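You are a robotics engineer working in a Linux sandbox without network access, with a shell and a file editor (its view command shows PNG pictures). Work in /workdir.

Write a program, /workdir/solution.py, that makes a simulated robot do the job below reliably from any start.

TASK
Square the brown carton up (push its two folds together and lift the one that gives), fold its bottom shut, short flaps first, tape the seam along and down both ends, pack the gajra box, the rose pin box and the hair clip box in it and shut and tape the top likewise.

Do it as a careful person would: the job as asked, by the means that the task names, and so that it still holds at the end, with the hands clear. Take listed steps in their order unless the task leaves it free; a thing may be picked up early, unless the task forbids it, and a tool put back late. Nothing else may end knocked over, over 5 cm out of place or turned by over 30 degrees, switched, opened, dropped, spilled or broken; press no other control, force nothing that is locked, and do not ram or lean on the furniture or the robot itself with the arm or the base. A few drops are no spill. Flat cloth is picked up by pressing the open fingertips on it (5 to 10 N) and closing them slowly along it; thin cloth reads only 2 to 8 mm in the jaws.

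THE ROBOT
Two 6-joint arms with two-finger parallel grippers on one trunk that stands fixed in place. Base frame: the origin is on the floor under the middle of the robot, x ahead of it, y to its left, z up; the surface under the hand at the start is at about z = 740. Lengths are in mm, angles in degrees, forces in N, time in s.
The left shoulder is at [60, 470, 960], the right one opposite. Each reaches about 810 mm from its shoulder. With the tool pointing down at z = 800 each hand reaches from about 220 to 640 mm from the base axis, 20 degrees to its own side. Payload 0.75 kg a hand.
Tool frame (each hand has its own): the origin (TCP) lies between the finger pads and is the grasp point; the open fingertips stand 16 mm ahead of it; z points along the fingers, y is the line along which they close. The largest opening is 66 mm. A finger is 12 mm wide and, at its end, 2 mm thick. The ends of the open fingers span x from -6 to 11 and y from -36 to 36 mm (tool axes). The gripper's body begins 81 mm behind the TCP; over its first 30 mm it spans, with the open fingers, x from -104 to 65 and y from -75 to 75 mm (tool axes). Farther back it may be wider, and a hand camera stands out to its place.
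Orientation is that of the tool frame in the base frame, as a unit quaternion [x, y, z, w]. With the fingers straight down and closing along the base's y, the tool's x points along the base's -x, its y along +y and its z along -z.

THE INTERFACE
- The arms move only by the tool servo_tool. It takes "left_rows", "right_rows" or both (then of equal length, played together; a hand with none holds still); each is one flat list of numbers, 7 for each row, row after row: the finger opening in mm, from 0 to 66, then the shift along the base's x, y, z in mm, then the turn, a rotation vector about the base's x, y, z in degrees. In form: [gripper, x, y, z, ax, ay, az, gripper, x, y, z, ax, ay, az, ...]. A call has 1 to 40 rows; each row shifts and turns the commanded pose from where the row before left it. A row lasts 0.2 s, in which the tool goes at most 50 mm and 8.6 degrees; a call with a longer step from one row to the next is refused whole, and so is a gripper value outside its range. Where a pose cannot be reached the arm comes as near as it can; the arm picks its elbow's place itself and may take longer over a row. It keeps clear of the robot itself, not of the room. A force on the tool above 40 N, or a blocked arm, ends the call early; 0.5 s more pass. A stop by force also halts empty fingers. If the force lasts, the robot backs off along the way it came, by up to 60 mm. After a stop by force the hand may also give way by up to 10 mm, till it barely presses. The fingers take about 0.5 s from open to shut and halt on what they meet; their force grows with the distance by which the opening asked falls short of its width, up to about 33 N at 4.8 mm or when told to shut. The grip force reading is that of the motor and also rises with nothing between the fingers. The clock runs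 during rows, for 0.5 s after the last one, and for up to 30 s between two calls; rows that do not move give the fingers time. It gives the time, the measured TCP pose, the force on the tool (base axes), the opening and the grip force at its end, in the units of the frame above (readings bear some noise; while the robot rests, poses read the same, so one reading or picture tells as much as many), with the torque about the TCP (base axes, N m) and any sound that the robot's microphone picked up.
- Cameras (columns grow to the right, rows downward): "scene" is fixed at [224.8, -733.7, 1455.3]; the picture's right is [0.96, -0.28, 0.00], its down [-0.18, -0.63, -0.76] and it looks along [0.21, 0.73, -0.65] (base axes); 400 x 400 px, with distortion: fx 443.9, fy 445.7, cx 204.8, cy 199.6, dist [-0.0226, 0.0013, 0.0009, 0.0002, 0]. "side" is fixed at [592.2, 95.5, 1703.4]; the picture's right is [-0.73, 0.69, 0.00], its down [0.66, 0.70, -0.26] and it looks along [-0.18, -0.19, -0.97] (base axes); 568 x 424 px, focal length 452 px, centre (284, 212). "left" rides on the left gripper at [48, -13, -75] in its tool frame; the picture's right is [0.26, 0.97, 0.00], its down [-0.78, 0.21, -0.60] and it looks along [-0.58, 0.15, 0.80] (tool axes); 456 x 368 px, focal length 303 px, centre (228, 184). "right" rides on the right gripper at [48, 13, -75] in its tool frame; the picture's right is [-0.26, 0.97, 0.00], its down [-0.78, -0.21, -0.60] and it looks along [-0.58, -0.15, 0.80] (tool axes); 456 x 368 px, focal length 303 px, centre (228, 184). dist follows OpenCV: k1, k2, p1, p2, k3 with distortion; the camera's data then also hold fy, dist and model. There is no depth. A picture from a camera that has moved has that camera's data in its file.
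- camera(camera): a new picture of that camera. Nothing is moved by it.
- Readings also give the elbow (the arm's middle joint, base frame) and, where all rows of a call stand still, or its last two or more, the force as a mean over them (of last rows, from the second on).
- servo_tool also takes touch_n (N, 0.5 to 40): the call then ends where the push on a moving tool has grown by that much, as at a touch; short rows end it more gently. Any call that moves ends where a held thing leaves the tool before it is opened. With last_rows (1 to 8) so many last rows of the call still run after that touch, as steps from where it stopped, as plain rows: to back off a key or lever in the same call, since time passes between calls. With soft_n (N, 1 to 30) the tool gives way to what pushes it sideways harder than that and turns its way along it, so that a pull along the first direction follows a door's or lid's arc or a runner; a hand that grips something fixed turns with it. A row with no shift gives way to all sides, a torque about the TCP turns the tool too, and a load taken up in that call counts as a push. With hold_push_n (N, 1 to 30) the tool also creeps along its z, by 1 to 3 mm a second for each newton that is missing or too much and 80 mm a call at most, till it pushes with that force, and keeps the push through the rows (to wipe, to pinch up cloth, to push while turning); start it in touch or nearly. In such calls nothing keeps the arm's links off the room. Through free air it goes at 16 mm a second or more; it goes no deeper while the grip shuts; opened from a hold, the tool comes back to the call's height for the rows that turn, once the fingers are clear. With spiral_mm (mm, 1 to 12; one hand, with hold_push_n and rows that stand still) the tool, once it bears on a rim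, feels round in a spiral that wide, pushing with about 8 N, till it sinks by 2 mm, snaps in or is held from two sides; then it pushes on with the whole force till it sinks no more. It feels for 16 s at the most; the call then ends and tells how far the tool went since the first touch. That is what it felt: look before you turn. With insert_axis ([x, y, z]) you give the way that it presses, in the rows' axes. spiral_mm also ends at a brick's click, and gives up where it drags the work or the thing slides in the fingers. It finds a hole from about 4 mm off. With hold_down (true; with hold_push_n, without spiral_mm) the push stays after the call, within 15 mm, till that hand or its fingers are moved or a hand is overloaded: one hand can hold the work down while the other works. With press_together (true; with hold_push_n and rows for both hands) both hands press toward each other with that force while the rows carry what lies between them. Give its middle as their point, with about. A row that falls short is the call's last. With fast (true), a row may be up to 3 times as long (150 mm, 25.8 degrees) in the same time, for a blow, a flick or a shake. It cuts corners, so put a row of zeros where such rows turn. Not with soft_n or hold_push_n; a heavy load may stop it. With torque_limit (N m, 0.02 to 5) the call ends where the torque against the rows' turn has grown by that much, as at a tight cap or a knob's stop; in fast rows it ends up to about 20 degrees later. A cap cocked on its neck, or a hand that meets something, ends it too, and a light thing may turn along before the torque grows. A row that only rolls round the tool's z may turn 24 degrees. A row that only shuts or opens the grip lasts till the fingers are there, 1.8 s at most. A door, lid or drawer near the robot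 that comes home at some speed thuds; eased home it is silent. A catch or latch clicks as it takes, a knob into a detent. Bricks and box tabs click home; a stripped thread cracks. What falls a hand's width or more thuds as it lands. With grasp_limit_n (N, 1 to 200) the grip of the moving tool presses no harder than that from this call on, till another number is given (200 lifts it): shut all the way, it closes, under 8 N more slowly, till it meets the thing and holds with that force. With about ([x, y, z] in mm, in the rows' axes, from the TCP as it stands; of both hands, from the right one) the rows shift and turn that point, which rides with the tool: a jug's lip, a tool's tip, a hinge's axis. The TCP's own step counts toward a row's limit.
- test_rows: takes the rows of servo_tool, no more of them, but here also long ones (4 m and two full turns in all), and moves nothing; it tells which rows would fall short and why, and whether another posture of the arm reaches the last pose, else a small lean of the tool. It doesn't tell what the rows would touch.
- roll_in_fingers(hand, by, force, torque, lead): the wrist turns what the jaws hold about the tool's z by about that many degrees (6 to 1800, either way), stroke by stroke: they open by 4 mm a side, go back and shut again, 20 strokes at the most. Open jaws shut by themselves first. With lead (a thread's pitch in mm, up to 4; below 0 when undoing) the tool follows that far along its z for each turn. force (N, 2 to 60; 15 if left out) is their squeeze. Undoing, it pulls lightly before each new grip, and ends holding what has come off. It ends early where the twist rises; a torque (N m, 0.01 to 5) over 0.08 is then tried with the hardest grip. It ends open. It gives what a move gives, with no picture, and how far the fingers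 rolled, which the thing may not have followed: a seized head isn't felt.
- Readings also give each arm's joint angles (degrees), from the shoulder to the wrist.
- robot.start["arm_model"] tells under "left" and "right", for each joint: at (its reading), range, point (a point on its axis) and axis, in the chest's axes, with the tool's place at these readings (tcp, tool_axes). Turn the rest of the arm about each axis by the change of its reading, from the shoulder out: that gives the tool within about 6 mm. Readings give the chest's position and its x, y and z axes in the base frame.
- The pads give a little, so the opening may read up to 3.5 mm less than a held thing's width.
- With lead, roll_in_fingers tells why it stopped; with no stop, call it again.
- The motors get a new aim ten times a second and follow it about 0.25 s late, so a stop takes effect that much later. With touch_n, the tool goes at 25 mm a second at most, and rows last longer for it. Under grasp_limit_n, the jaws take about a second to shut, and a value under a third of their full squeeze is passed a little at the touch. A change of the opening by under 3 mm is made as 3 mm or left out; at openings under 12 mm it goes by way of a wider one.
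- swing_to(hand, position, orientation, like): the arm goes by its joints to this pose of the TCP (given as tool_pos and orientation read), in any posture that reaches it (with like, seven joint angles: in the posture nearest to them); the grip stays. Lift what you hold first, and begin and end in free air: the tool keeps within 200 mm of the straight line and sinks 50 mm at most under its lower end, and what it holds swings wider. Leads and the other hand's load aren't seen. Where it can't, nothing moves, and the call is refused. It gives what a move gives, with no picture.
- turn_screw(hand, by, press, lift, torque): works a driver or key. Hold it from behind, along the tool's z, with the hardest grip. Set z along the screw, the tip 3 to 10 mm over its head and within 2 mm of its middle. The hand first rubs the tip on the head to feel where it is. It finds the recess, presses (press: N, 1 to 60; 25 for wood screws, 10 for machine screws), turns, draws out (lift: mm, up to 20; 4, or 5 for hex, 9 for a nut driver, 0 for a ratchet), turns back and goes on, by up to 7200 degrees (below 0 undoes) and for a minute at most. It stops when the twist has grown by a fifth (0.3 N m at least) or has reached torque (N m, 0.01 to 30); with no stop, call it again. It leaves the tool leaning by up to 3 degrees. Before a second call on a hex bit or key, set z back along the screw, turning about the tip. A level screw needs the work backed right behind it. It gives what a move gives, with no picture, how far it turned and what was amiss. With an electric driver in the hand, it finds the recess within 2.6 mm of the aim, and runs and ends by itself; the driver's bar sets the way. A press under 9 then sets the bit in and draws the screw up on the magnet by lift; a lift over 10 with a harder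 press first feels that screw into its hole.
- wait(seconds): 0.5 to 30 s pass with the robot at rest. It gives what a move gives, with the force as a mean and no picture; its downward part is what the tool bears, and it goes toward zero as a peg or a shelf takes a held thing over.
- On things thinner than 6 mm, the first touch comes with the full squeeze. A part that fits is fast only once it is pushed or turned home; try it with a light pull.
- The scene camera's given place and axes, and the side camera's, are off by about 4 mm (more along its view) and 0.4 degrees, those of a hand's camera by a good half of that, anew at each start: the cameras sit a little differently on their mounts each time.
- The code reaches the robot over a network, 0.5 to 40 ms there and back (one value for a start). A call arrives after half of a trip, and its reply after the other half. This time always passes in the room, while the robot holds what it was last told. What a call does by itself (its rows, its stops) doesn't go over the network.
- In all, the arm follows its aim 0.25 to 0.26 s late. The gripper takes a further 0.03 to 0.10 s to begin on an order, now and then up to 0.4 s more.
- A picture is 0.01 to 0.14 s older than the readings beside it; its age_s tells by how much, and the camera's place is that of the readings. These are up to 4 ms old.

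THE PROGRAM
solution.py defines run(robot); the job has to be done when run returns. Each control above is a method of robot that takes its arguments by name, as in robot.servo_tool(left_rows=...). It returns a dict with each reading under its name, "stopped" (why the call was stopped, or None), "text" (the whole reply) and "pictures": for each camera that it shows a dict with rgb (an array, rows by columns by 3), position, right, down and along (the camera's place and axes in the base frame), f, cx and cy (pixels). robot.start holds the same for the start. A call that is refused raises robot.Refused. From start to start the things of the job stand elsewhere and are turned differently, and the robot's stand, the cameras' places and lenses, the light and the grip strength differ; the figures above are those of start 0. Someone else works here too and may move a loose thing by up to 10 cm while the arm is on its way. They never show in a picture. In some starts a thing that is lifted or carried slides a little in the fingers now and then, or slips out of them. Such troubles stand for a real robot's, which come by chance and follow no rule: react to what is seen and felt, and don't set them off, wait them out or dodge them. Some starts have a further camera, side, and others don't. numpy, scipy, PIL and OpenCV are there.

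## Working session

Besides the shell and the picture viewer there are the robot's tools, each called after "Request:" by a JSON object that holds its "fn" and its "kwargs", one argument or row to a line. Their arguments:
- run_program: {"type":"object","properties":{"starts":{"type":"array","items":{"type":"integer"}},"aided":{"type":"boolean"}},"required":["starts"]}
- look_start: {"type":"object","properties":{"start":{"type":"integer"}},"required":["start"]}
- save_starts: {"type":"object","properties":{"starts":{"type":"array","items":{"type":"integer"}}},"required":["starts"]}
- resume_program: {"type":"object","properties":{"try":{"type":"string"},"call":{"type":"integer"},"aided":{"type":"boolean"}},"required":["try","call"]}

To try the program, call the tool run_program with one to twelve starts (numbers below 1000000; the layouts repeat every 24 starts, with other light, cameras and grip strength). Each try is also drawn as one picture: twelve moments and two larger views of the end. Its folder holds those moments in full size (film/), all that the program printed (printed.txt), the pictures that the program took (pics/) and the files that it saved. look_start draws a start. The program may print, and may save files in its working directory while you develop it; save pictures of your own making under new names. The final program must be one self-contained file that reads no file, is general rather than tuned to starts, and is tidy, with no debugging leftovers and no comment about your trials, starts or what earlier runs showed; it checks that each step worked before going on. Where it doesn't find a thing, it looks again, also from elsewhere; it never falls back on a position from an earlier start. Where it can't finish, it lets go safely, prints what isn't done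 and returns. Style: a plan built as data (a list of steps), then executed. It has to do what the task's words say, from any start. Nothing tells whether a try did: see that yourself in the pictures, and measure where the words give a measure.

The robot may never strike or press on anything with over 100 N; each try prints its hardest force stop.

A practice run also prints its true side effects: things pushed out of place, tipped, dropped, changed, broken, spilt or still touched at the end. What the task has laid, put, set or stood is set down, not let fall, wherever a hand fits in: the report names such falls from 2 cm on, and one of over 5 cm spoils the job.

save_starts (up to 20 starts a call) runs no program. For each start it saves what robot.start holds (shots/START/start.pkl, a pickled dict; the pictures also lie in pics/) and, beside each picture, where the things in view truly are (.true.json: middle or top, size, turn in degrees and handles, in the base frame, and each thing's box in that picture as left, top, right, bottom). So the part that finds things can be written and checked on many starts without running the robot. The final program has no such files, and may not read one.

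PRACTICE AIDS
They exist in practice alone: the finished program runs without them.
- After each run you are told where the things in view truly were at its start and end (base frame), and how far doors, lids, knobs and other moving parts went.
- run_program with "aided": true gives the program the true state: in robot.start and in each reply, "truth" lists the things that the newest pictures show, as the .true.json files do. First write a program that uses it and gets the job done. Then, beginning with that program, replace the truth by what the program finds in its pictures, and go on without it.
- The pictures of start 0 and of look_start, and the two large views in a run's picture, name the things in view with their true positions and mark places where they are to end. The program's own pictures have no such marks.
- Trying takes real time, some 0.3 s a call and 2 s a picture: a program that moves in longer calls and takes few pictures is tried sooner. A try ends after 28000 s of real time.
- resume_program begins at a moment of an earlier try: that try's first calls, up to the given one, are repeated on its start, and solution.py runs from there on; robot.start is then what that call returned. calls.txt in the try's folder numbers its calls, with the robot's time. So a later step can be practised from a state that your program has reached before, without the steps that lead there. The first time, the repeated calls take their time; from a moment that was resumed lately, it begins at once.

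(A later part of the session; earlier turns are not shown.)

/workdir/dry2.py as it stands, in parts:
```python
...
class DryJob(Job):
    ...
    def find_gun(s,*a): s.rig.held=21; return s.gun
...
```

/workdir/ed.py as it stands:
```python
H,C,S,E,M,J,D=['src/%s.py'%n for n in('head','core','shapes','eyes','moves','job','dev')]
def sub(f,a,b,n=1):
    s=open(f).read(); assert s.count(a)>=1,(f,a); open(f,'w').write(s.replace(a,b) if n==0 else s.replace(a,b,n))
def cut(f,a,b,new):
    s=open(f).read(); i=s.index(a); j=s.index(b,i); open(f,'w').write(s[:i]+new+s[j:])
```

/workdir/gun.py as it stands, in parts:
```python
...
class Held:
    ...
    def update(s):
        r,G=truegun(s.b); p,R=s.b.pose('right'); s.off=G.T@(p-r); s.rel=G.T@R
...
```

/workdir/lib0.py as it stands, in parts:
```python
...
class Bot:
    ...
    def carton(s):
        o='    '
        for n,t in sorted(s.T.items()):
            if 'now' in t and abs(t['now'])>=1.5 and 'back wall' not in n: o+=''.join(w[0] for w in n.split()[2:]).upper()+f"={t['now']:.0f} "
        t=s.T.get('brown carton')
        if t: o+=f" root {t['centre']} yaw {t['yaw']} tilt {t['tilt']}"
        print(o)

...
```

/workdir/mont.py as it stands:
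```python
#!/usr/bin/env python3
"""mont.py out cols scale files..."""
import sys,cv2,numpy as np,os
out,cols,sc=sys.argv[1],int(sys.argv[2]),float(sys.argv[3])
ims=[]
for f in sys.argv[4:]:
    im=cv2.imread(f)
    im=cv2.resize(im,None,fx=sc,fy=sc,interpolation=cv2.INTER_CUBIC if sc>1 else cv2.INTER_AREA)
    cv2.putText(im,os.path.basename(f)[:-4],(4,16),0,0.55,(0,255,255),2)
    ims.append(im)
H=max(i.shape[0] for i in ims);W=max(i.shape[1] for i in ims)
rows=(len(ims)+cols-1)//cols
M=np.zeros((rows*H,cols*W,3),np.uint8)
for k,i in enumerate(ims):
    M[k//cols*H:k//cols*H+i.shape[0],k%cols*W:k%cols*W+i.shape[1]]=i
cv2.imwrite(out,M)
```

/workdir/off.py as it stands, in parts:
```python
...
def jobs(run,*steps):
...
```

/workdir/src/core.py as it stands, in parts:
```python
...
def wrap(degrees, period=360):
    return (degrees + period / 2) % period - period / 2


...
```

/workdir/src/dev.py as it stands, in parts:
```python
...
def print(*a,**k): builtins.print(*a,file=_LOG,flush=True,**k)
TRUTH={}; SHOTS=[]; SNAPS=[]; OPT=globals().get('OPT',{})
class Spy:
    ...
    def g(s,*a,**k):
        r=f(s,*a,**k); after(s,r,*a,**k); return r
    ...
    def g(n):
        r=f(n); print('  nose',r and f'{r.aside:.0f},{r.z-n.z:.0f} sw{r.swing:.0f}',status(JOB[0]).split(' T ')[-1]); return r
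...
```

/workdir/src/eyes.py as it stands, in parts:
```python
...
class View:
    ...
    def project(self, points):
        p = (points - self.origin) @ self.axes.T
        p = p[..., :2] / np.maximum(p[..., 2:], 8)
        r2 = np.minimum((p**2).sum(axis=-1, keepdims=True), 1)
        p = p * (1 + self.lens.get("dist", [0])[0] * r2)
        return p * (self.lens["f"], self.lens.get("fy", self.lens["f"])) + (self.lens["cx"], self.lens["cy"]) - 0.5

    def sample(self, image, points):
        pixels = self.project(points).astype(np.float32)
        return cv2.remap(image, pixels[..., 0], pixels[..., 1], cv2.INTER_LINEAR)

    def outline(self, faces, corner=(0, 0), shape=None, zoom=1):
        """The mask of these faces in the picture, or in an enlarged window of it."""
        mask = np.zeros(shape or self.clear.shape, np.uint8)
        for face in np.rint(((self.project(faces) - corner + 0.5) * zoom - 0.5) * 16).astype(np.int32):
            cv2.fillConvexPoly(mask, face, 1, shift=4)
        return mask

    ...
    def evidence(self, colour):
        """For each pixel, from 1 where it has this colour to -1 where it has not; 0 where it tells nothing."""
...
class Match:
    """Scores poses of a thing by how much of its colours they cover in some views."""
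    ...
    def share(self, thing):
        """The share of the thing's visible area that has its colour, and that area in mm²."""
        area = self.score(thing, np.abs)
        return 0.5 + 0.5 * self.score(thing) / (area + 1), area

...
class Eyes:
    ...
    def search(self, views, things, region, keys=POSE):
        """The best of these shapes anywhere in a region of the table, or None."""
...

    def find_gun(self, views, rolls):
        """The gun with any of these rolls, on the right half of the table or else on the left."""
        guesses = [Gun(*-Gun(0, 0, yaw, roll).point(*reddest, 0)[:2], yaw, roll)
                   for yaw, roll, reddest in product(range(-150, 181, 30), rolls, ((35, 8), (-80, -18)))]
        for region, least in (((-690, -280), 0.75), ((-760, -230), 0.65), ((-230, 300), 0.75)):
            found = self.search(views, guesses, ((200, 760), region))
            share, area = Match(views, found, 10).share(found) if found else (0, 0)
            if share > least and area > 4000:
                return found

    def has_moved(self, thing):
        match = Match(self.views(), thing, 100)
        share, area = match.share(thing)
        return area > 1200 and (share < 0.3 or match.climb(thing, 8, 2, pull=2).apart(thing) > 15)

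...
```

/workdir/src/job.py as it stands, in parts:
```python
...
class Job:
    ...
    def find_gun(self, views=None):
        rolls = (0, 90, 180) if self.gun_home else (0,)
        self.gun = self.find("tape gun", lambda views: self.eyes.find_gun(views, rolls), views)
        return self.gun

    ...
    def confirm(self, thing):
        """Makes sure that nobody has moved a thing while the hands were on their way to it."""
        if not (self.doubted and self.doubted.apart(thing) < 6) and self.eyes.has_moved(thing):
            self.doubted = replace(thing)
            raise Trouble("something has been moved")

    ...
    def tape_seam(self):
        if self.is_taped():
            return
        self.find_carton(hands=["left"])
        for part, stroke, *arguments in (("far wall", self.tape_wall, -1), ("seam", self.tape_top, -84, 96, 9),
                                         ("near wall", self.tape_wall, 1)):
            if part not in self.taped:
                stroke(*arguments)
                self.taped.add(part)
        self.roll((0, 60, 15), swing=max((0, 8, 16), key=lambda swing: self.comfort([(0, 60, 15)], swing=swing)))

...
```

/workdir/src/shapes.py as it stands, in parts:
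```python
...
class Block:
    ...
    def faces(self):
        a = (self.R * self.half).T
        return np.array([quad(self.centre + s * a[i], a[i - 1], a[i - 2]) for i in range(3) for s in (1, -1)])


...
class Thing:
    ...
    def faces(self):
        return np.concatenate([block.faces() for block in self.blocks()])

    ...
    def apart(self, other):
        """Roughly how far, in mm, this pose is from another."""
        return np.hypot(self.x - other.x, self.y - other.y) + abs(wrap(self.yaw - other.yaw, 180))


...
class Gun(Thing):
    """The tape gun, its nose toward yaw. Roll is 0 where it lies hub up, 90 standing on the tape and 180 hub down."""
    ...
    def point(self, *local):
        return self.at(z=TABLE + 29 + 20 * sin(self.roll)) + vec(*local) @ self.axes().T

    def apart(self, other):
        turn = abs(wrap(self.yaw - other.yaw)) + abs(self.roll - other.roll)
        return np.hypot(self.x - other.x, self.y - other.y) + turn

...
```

View /workdir/runs/131_start101/film.png

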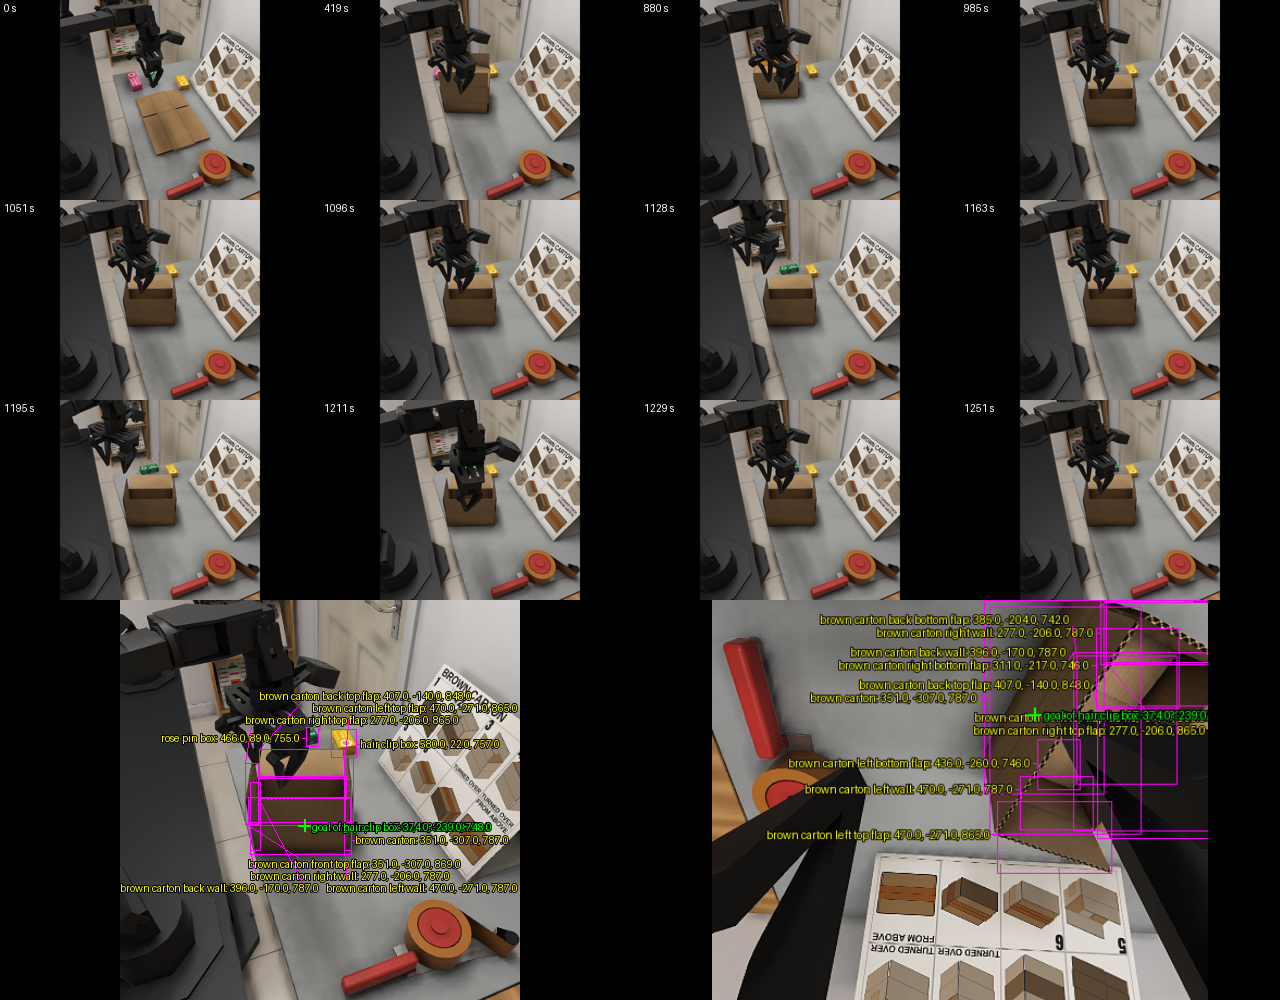

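```bash
cd /workdir && cat > t57.py <<'EOF'
import sys,glob,cv2,numpy as np
# pink pixel count per side picture
for f in sorted(glob.glob(f'runs/{sys.argv[1]}/pics/*_side.png'),key=lambda f:int(f.split('/')[-1].split('_')[0])):
    im=cv2.imread(f).astype(int); b,g,r=im[...,0],im[...,1],im[...,2]
    m=(r>g+45)&(b>g+15); ys,xs=np.nonzero(m)
    print(f.split('/')[-1][:-9],m.sum(),(int(np.median(xs)),int(np.median(ys))) if m.sum()>20 else '',end=' | ')
EOF
python3 t57.py 131_start101 | cut -c1-1500
```

```text
000 1938 (229, 267) | 004 2591 (215, 277) | 049 2510 (214, 278) | 051 2514 (214, 278) | 067 2565 (161, 299) | 084 2567 (161, 299) | 090 2506 (161, 301) | 096 2502 (161, 301) | 098 2497 (161, 301) | 106 2497 (161, 301) | 110 1670 (167, 310) | 137 2490 (161, 301) | 140 2629 (162, 298) | 146 2612 (162, 297) | 155 2613 (162, 297) | 161 2476 (161, 300) | 164 2358 (163, 302) | 174 2480 (161, 300) | 176 2479 (161, 300) | 179 2613 (162, 298) | 189 2482 (161, 301) | 191 2479 (161, 301) | 194 2620 (162, 298) | 202 2160 (159, 298) | 206 2210 (161, 287) | 223 1712 (161, 280) | 225 1711 (161, 280) | 228 1703 (161, 281) | 232 1126 (153, 298) | 261 2356 (160, 290) | 265 2100 (162, 299) | 419 2286 (160, 297) | 421 2297 (160, 297) | 423 2289 (160, 297) | 425 2287 (160, 297) | 434 2281 (160, 298) | 439 2472 (161, 301) | 443 1946 (165, 313) | 452 1369 (553, 174) | 454 1370 (553, 173) | 457 1511 (553, 187) | 470 1361 (553, 173) | 472 1363 (553, 173) | 474 1368 (553, 173) | 480 1028 (107, 331) | 486 1515 (553, 188) | 494 1370 (553, 174) | 496 1370 (553, 173) | 502 1040 (108, 331) | 508 1522 (553, 188) | 516 1372 (553, 173) | 518 1371 (553, 173) | 524 1035 (108, 331) | 530 1516 (553, 188) | 538 1367 (553, 173) | 540 1370 (553, 173) | 546 1001 (106, 332) | 552 1516 (553, 188) | 560 1364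 (553, 173) | 562 1361 (553, 173) | 568 1035 (108, 331) | 574 1512 (553, 187) | 582 1369 (553, 174) | 584 1362 (553, 173) | 590 1008 (107, 332) | 596 1513 (553, 188) | 604 1367 (553, 173) | 606 1364 (553, 173) | 612 
```

```bash
cd /workdir && P=runs/131_start101/pics; ls $P | grep -E '^4[3-5].*png' | tr '\n' ' '; python3 mont.py m.png 3 1 $P/434_side.png $P/439_side.png $P/443_side.png $P/444_scene.png $P/452_side.png runs/131_start99/pics/$(ls runs/131_start99/pics | grep side.png | sort -n | tail -1); sed -n 436,452p runs/131_start101/calls.txt
```

```text
432_right.png 434_side.png 435_scene.png 439_side.png 440_scene.png 443_side.png 444_scene.png 452_side.png 453_scene.png 454_side.png 455_scene.png 457_side.png 458_scene.png 436 984.4 s camera
437 984.6 s camera
438 984.6 s camera
439 986.2 s servo_tool
440 986.3 s camera
441 988.5 s servo_tool
442 988.5 s camera
443 988.6 s camera
444 988.6 s camera
445 991.6 s servo_tool
446 991.6 s camera
447 994.4 s servo_tool
448 994.4 s camera
449 994.5 s camera
450 994.5 s camera
451 997.7 s servo_tool
452 999.7 s servo_tool
```

View /workdir/m.png

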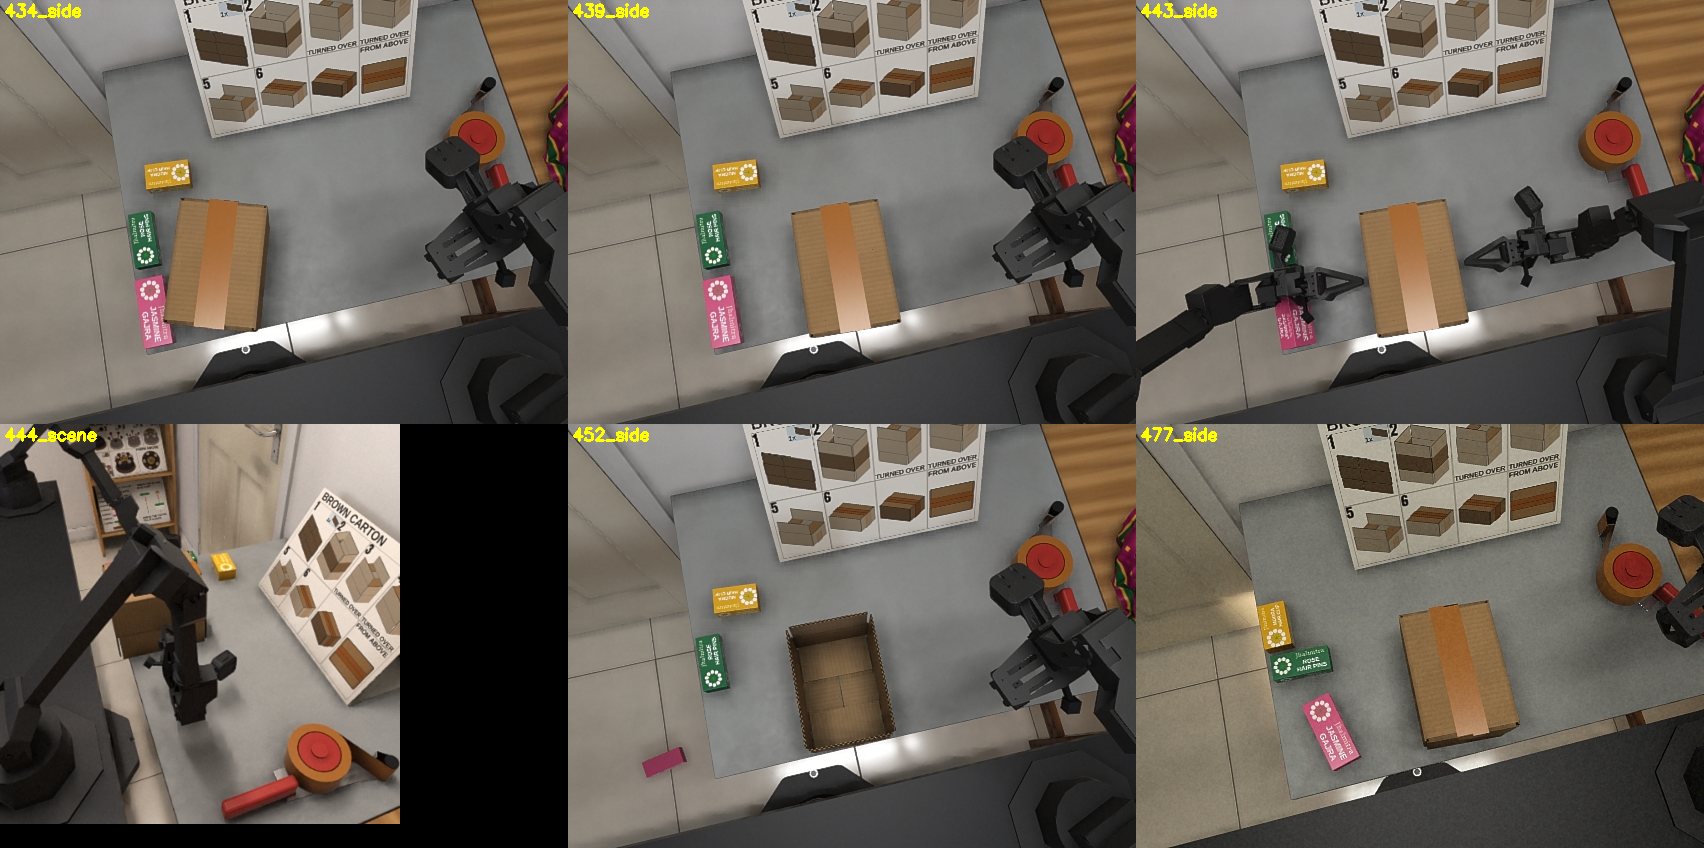

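```bash
cd /workdir && cat off.py | cut -c1-220; P=runs/131_start102/pics; L=$(ls $P | grep side.png | sort -n | tail -3 | head -1); N=${L%_side.png}; echo $L; cat $P/${N}_side.json | tr -d ' \n' | cut -c1-500; echo; Q=runs/131_start105/pics; ls $Q | grep png | sort -n | tail -8 | tr '\n' ' '; python3 mont.py m.png 3 1 $P/$L $P/$((N+1))_scene.png $(ls $Q/*.png | sort -t/ -k4 -n | tail -6 | head -4)
```

```text
"""offline replay of a run's pictures: jobs(run,step) yields (job, feed)"""
import pickle,sys,glob,json,zlib,os,builtins
from PIL import Image
exec(''.join(open(f'/workdir/src/{f}.py').read() for f in('head','core','shapes','eyes','moves','job','main')))
_d=open('/workdir/src/dev.py').read(); TRUTH={}
exec(_d[_d.index('def true_carton'):_d.index('def status')]); exec(_d[_d.index('def flat'):_d.index('def run(')])
np.set_printoptions(precision=0,suppress=True,linewidth=200)
class Feed:
    Refused=KeyError
    def __init__(s,d):
        s.SN,s.SH=pickle.load(open(d+'/data.pkl','rb')); fs=sorted((f for f in glob.glob(d+'/pics/*.png')),key=lambda f:int(os.path.basename(f).split('_')[0]))
        cams=[c for _,c,_,_ in s.SH]; names=[f.split('_')[-1][:-4] for f in fs]
        k=[i for i in range(len(fs)) if names[i:i+len(cams)]==cams][-1]; s.fs=fs[k:k+len(cams)]; s.i=0
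    def seek(s,n): s.i=[i for i,x in enumerate(s.SH) if x[0]>n][0]
    def camera(s,camera):
        while s.SH[s.i][1]!=camera: s.i+=1
        s.n,_,r,T=s.SH[s.i]; f=s.file=s.fs[s.i]; s.i+=1; s.job.rig.reading=r; TRUTH.clear(); TRUTH.update(T)
        p=json.load(open(f[:-3]+'json')); p['rgb']=np.array(Image.open(f).convert('RGB')); return {'pictures':{camera:p}}
def jobs(run,*steps):
    for d in sorted(glob.glob(f'/workdir/runs/{run}'+'*'*('start' not in run)),key=lambda d:(d.split('_start')[0],int(d.split('start')[1]))):
        feed=Feed(d)
        for j,(i,t,n,st) in enumerate(feed.SN):
            if i in steps:
                job=unflat(pickle.loads(zlib.decompress(st))[0]); job.eyes.rig=job.rig; upgrade(job); job.rig.robot=feed; feed.job=job
                feed.end=feed.SN[j+1][2] if j+1<len(feed.SN) else 1e9
                try: feed.seek(n)
                except IndexError: continue
                yield f"{d.split('/')[-1].replace('start','')}/{i}",job,feed
817_side.png
{"position":[-24.0,76.0,2026.3],"right":[-0.2425,-0.9702,0.0],"down":[-0.9052,0.2262,-0.3599],"along":[0.3491,-0.0873,-0.933],"f":582.5,"cx":284.0,"cy":212.0,"age_s":0.078}

1008_side.png 1009_scene.png 1010_side.png 1011_scene.png 1014_right.png 1017_right.png 1020_right.png 1023_right.png 
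```

View /workdir/m.png

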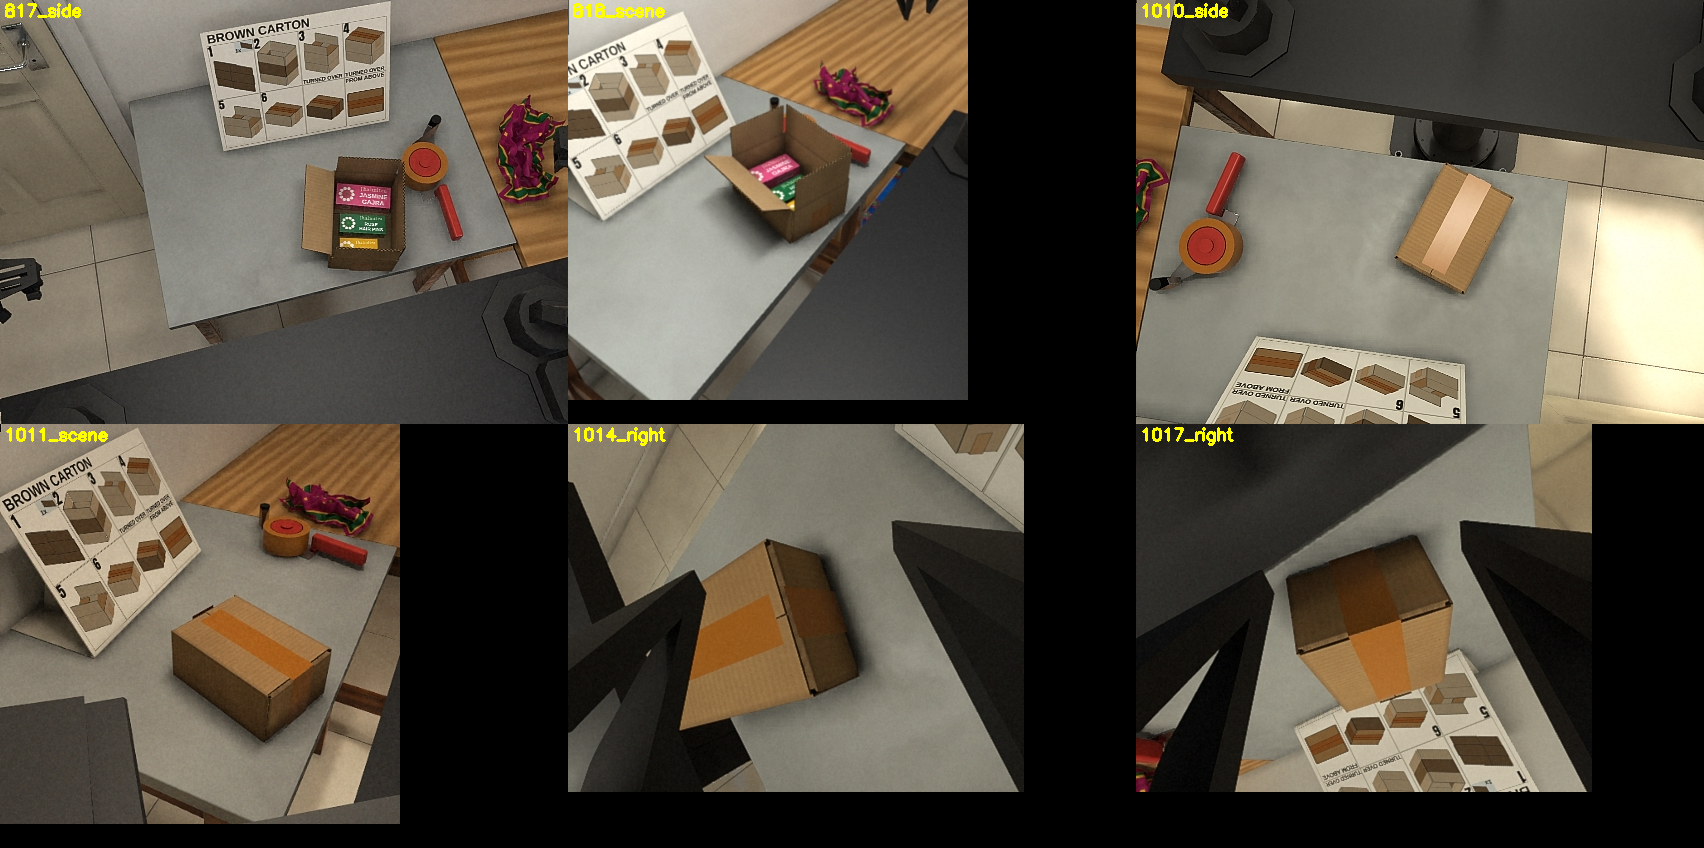

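```bash
cd /workdir && grep -n "roll_top" runs/130_start94/trace.txt | head -26 | cut -c1-210 | sed -E 's/ L\[[^R]*R\[/ R[/' | awk '{$3="";print}' | sed -E 's/R\[.*g([0-9.]+).* T .*roller/g\1 roller/' | cut -c1-120; grep -n -B6 -A3 "passed its limit" runs/130_start92/log.txt | cut -c1-200 | head -40
```

```text
121:13 roll<roll_top  g32 roller[-11. 2. 30.] lean12 sw1 tw-2 rel[ 0. -10. 0.
122:13 roll<roll_top  g22.0 roller[-10. 2. 12.] lean12 sw1 tw-1 rel[1. -9. 0.] in[-184. 35.
123:13 roll<roll_top  g22.0 roller[-10. 2. 12.] lean12 sw1 tw-1 rel[0. -9. 0.] in[-185. 35. -
124:13 roll<roll_top  g22.0 roller[-10. 2. 12.] lean12 sw1 tw-1 rel[0. -9. 0.] in[-185. 35. -
125:13 roll<roll_top  g22.0 roller[-27. -4. 12.] lean-2 sw-0 tw1 rel[-0. -8. 2.] in[-185.
126:13 roll<roll_top  g22.4 roller[-42. -5. 12.] lean-3 sw-1 tw-0 rel[1. -7. 3.] in[-185.
127:13 roll<roll_top  g22.8 roller[-53. -5. 12.] lean-5 sw-1 tw0 rel[0. -7. 6.] in[-185.
128:13 roll<roll_top  g23.2 roller[-67. -5. 12.] lean-7 sw-1 tw0 rel[0. -7. 7.] in[-184. 3
129:13 roll<roll_top  g42 roller[-85. 14. 31.] lean-0 sw4 tw1 rel[-1. -12. 1.] in[
148:14 roll<roll_top  g33 roller[-85. 6. 22.] lean12 sw2 tw-0 rel[-0. -10. -1
149:14 roll<roll_top  g21.6 roller[-85. 6. 12.] lean13 sw1 tw-2 rel[1. -8. 0.] in[-189
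150:14 roll<roll_top  g21.6 roller[-84. 4. 12.] lean13 sw1 tw-2 rel[1. -8. 0.] in[-189
151:14 roll<roll_top  g21.6 roller[-85. 4. 12.] lean13 sw1 tw-2 rel[1. -8. -0.] in[-189
152:14 roll<roll_top  g21.6 roller[-64. 4. 11.] lean25 sw1 tw-2 rel[1. -9. 0.] in[-189
153:14 roll<roll_top  g21.6 roller[-46. 4. 11.] lean25 sw1 tw-2 rel[1. -9. -0.] in[-189
154:14 roll<roll_top  g21.6 roller[-26. 3. 11.] lean25 sw1 tw-3 rel[2. -9. -0.] in[-188.
155:14 roll<roll_top  g21.6 roller[-6. 3. 11.] lean25 sw1 tw-2 rel[1. -9. -0.] in[-189.
156:14 roll<roll_top  g21.6 roller[14. 3. 11.] lean25 sw1 tw-2 rel[1. -9. -0.] in[-189.
157:14 roll<roll_top  g21.6 roller[32. 3. 12.] lean25 sw1 tw-3 rel[1. -9. -0.] in[-189.
158:14 roll<roll_top  g21.6 roller[54. 1. 11.] lean25 sw1 tw-2 rel[1. -9. 0.] in[-189. 3
159:14 roll<roll_top  g21.6 roller[72. 3. 11.] lean25 sw1 tw-3 rel[2. -9. -0.] in[-188.
160:14 roll<roll_top  g21.6 roller[92. 1. 11.] lean25 sw1 tw-2 rel[1. -9. -0.] in[-189
161:14 roll<roll_top  g37 roller[93. 3. 24.] lean23 sw0 tw-1 rel[1. -9. 0.] in
324:31 roll<roll_top  g28 roller[-6. 5. 32.] lean12 sw2 tw-1 rel[1. -9. 0.] in[-185
325:31 roll<roll_top  g22.0 roller[-5. 0. 12.] lean12 sw1 tw0 rel[0. -8. 1.] in[-184. 35. -2
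326:31 roll<roll_top  g22.0 roller[-5. 0. 12.] lean12 sw1 tw0 rel[0. -8. 1.] in[-184. 35. -2
47-== 9 fold_short_flap near [806|386] T 368,-23,160 sh90 f90,90,90,90
48-== 10 fold_short_flap far [806|386] T 368,-23,160 sh90 f90,90,90,90
49-== 11 raise_flap  [806|386] T 368,-23,160 sh90 f90,90,90,90
50-== 12 shut_long_flaps  [806|386] T 368,-23,160 sh90 f90,90,90,90
51-== 13 tack_seam  [840|399] L[293 0 907] e[-5 0 2] F[-2 -1 20] g65.6 lag27 T 369,-19,160 sh90 f90,90,90,90
52-  gun red t 483,-419,39 err 14,-10,22
53:   STOPPED stopped in row 8 (right hand): the force on the tool passed its limit at 52 N (the readings are from after the
54-!! TROUBLE ['tack_seam:1956', 'take_gun:1800', 'lift_gun:1778', 'must:1078']
55-   [854|407] L[293 -1 907] e[-5 -1 2] F[-2 1 4] g65.8 R[467 -461 786] e[0 0 0] F[0 1 4] g54.7 T 369,-19,160 sh90 f90,90,90,90
56:Trying to shut and tape the bottom: stopped in row 8 (right hand): the force on the tool passed its limit at 52 N (the readings are from after the stop).
57-== 8 fetch_gun  [874|415] T 370,-20,160 sh90 f90,90,90,90
58-  gun red t 489,-416,37 err 14,-10,21
59-== 9 fold_short_flap near [874|417] T 370,-20,160 sh90 f90,90,90,90
60-== 10 fold_short_flap far [874|417] T 370,-20,160 sh90 f90,90,90,90
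61-== 11 raise_flap  [874|417] T 370,-20,160 sh90 f90,90,90,90
62-== 12 shut_long_flaps  [874|417] T 370,-20,160 sh90 f90,90,90,90
63-== 13 tack_seam  [907|430] L[294 1 907] e[-7 -1 2] F[-2 -1 20] g65.8 lag28 T 372,-16,160 sh90 f90,90,90,90
64-  gun red t 490,-418,40 err 14,-10,24
65:   STOPPED stopped in row 8 (right hand): the force on the tool passed its limit at 44 N (the readings are from after the
66-!! TROUBLE ['tack_seam:1956', 'take_gun:1800', 'lift_gun:1778', 'must:1078']
67-   [921|438] L[293 1 907] e[-7 -2 1] F[-1 1 4] g65.8 R[473 -459 786] e[0 0 0] F[0 0 3] g54.5 T 372,-18,160 sh90 f90,90,90,90
68:Trying to shut and tape the bottom: stopped in row 8 (right hand): the force on the tool passed its limit at 44 N (the readings are from after the stop).
69-== 8 fetch_gun  [940|446] T 373,-17,160 sh90 f90,90,90,90
70-== 9 fold_short_flap near [940|448] T 373,-17,160 sh90 f90,90,90,90
71-== 10 fold_short_flap far [940|448] T 373,-17,160 sh90 f90,90,90,90
```

```bash
cd /workdir && cat > t58.py <<'EOF'
import sys,glob,re,numpy as np
S=[];E=[];P=[]
for run in sys.argv[1:]:
  for d in sorted(glob.glob(f'runs/{run}_*')):
    cur=[]
    for l in list(open(d+'/trace.txt'))+['']:
        m=re.search(r'roller\[([^\]]*)\]',l)
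        if 'roll_top' in l and m: 
            v=[float(x) for x in m[1].split()]
            if v[2]<16: cur.append(v[0]); continue
        if len(cur)>9 and cur[-1]>cur[0]: S.append(min(cur[:3])); E.append(cur[-1])
        if 5<len(cur)<9 and cur[-1]<cur[0]: P.append(cur[-1])
        cur=[]
for n,a in(('start',S),('end',E),('patch',P)): print(n,len(a),np.mean(a).round(1),np.std(a).round(1),np.sort(a).astype(int))
EOF
python3 t58.py 128 129 130
cat > t59.py <<'EOF'
from off import *
ims=[]
for name,job,feed in list(jobs('130_start92',8))[1:3]:
    views=job.eyes.views(); g=job.eyes.find_gun(views,(0,90,180)); t=TRUTH['red tape gun']; print(name,g,t['centre'],t['yaw'],Match(views,g,10).share(g))
    for v in views:
        im=v.lens['rgb'][...,::-1].copy(); im[v.clear<.5]//=2
        for f in v.project(g.faces()).astype(np.int32): cv2.polylines(im,[f],True,(0,255,0))
        ims.append(cv2.resize(im,(int(im.shape[1]*400/im.shape[0]),400)))
cv2.imwrite('m.png',np.hstack(ims))
EOF
python3 t59.py
```

```text
start 65 -87.8 3.7 [-97 -94 -94 -93 -93 -92 -92 -92 -92 -92 -92 -92 -91 -91 -91 -91 -91 -91
 -90 -90 -90 -90 -90 -89 -89 -89 -89 -89 -89 -89 -88 -88 -88 -88 -88 -88
 -87 -87 -87 -87 -87 -87 -86 -86 -85 -85 -85 -85 -85 -85 -85 -84 -84 -84
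 -84 -84 -83 -83 -83 -83 -82 -81 -81 -81 -81]
end 65 91.6 6.0 [ 79  80  81  83  84  84  85  85  86  86  86  86  87  88  88  88  88  88
  89  89  89  90  90  90  90  90  90  91  91  91  91  91  91  91  92  92
  92  92  92  93  93  93  93  94  94  94  94  94  95  95  95  95  95  95
  96  96  97  97  97  97  98  99 110 110 110]
patch 69 -79.5 12.1 [-95 -93 -93 -92 -92 -91 -91 -90 -90 -90 -90 -89 -89 -88 -88 -88 -88 -88
 -88 -88 -87 -87 -87 -87 -87 -87 -86 -86 -86 -86 -86 -85 -85 -85 -84 -84
 -84 -84 -83 -83 -83 -82 -82 -82 -81 -81 -79 -78 -75 -75 -74 -73 -70 -70
 -69 -69 -68 -67 -64 -63 -63 -59 -57 -57 -55 -51 -51 -50 -49]Traceback (most recent call last):
  File "/workdir/t59.py", line 4, in <module>
    views=job.eyes.views(); g=job.eyes.find_gun(views,(0,90,180)); t=TRUTH['red tape gun']; print(name,g,t['centre'],t['yaw'],Match(views,g,10).share(g))
  File "<string>", line 773, in views
  File "<string>", line 748, in view
  File "<string>", line 215, in angles
  File "<string>", line 210, in read_angles
AttributeError: 'Rig' object has no attribute 'reading'
```

View /workdir/m.png

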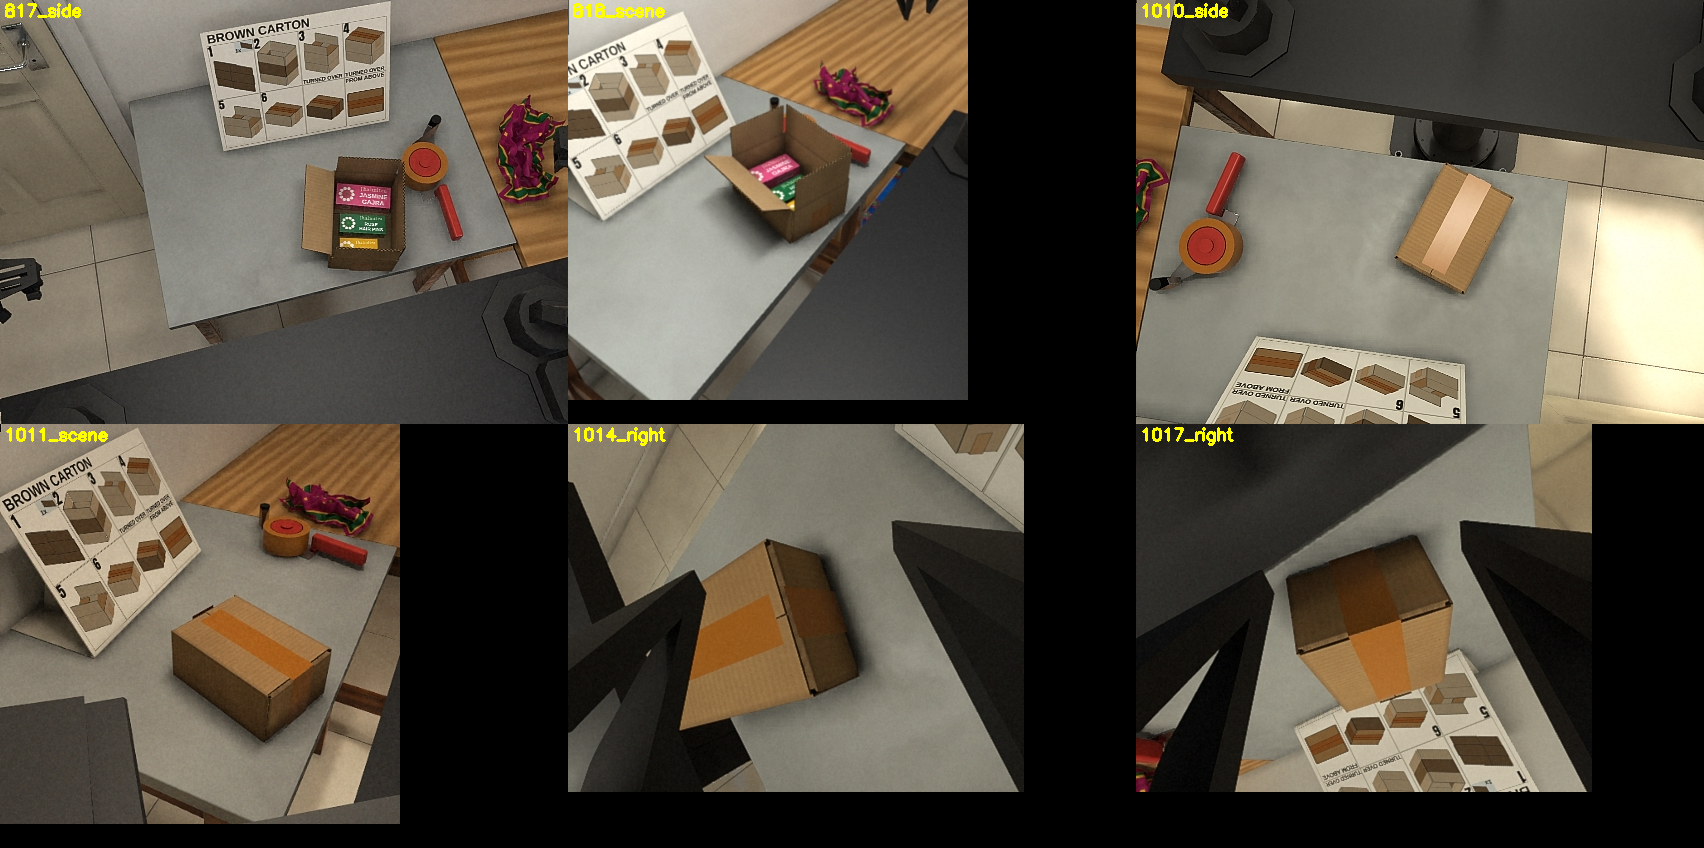

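```bash
cd /workdir && sed -i "s/for name,job,feed in list(jobs('130_start92',8))\[1:3\]:/import itertools\nfor name,job,feed in itertools.islice(jobs('130_start92',8),2,4):/" t59.py && python3 t59.py
```

```text
130_92/8 Gun(x=np.float64(489.0), y=np.float64(-416.5), yaw=np.float64(37.0), roll=0) [475.0, -407.0, 769.0] 16.0 (0.8318250525605928, 21038.474320558602)
130_92/8 Gun(x=np.float64(485.5), y=np.float64(-404.5), yaw=np.float64(15.5), roll=0) [481.0, -405.0, 769.0] 15.0 (0.8966709104377155, 21798.217073507778)
```

View /workdir/m.png

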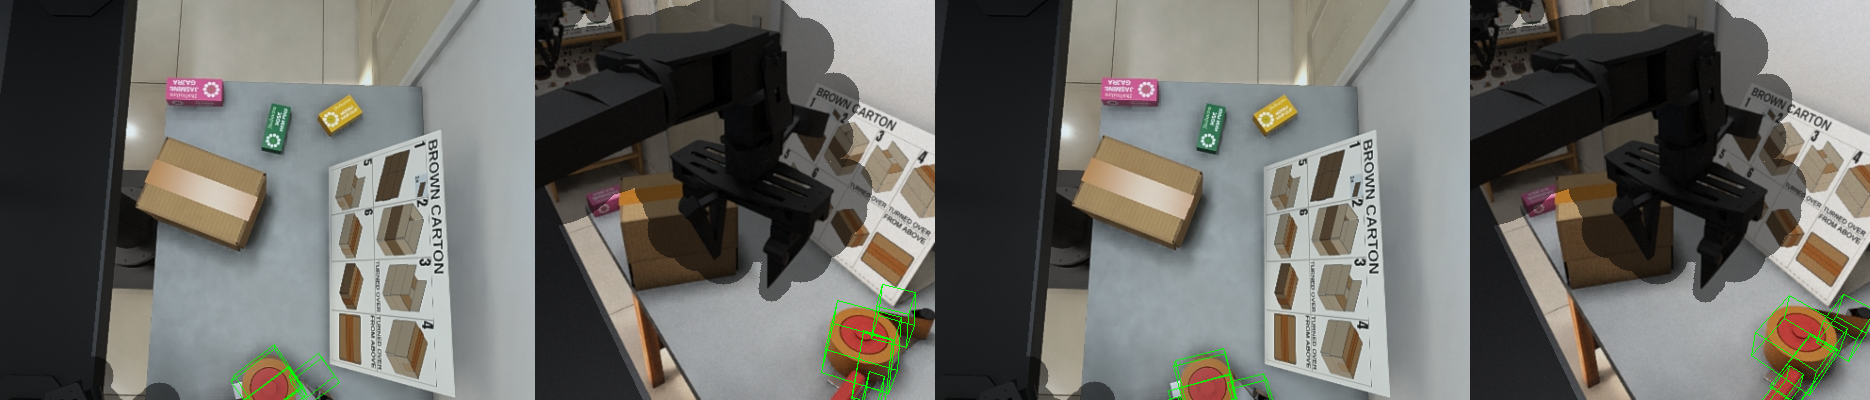

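```bash
cd /workdir && cat > e83.py <<'EOF'
from ed import *
sub(J,'''        if not (self.doubted and self.doubted.apart(thing) < 6) and self.eyes.has_moved(thing):
''','''        found_again = type(self.doubted) is type(thing) and self.doubted.apart(thing) < 6
        if not found_again and self.eyes.has_moved(thing):
''')
cut(E,'    def find_gun(self, views, rolls):','    def has_moved','''    def find_gun(self, views, rolls, carton):
        """The gun with any of these rolls, on the right half of the table or else on the left. The fixed cameras
        alone will do only if they show enough of its handle to tell how it is turned."""
        for view in views:
            hidden = cv2.dilate(view.outline(carton.faces()), np.ones((3, 3))) > 0
            view.doubt.update(red=hidden, tape=view.doubt["tape"] | hidden)
        guesses = [Gun(*-Gun(0, 0, yaw, roll).point(*reddest, 0)[:2], yaw, roll)
                   for yaw, roll, reddest in product(range(-150, 181, 30), rolls, ((35, 8), (-80, -18)))]
        for region, least in (((-690, -280), 0.75), ((-760, -230), 0.65), ((-230, 300), 0.75)):
            found = self.search(views, guesses, ((200, 760), region))
            share, area = Match(views, found, 10).share(found) if found else (0, 0)
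            if share > least and area > 4000:
                handle = max(view.sample(view.evidence("red"), found.point([(-105, -18, 0)])) for view in views)
                return found if handle > 0 or len(views) > len(self.fixed) else None

''')
sub(J,'self.eyes.find_gun(views, rolls), views)','self.eyes.find_gun(views, rolls, self.carton), views)')
sub(J,'''        for part, stroke, *arguments in (("far wall", self.tape_wall, -1), ("seam", self.tape_top, -84, 96, 9),
''','''        ends = (-93, 101) if "seam" in self.gaps else (-86, 97)
        for part, stroke, *arguments in (("far wall", self.tape_wall, -1), ("seam", self.tape_top, *ends, 9),
''')
EOF
python3 e83.py && cat > t60.py <<'EOF'
from off import *
from multiprocessing import Pool
def one(d):
    o=[]
    for name,job,feed in jobs(d,8,26,16,34,20):
        views=job.eyes.views(); g=job.eyes.find_gun(views,(0,90,180),job.carton); t=TRUTH.get('red tape gun')
        g2=g or job.eyes.find_gun(views+views,(0,90,180),job.carton)
        e=(np.hypot(g2.x-t['centre'][0],g2.y-t['centre'][1]),wrap(g2.yaw-t['yaw'])) if g2 and t else (-1,0)
        if not g or e[0]+abs(e[1])>7: o.append(f"{name}:{'ok' if g else 'NOHANDLE' if g2 else 'NONE'} {e[0]:.0f},{e[1]:.0f}"+(f" r{g2.roll}" if g2 and g2.roll else ''))
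    return o
if __name__=='__main__':
    ds=[d.split('/')[-1] for r in sys.argv[1:] for d in sorted(glob.glob(f'runs/{r}_*'))]
    for o in Pool(2).imap(one,ds):
        if o: print(' | '.join(o))
EOF
time OMP_NUM_THREADS=1 python3 t60.py 129 130; P=runs/131_start102/pics; python3 mont.py m.png 4 0.8 $(ls $P/*_right.png | sort -t/ -k4 -n | tail -2) $(ls runs/131_start101/pics/*_right.png | sort -t/ -k4 -n | tail -2)
```

```text
129_64/16:ok 7,-0 | 129_64/20:ok 7,0 | 129_64/26:ok 6,1
129_85/8:ok 7,-0 | 129_85/16:ok 7,0 | 129_85/26:ok 7,0 | 129_85/34:ok 8,0
130_62/16:ok 7,0 | 130_62/20:ok 7,0 | 130_62/20:ok 7,0 | 130_62/26:ok 7,0 | 130_62/34:ok 6,-1
130_64/34:ok 6,-1
130_92/8:NOHANDLE 5,0 | 130_92/8:NOHANDLE 5,0 | 130_92/8:NOHANDLE 17,21 | 130_92/8:NOHANDLE 5,0 | 130_92/16:NOHANDLE 5,-0 | 130_92/20:NOHANDLE 5,-0 | 130_92/26:NOHANDLE 5,-0 | 130_92/26:NOHANDLE 4,0 | 130_92/26:NOHANDLE 5,-1 | 130_92/34:NOHANDLE 5,-0
130_96/8:ok 10,0 | 130_96/8:ok 9,-1 | 130_96/16:ok 10,0 | 130_96/20:ok 10,2 | 130_96/26:ok 10,2 | 130_96/34:ok 9,1
real	8m21.981s
user	16m7.906s
sys	0m2.182s
```

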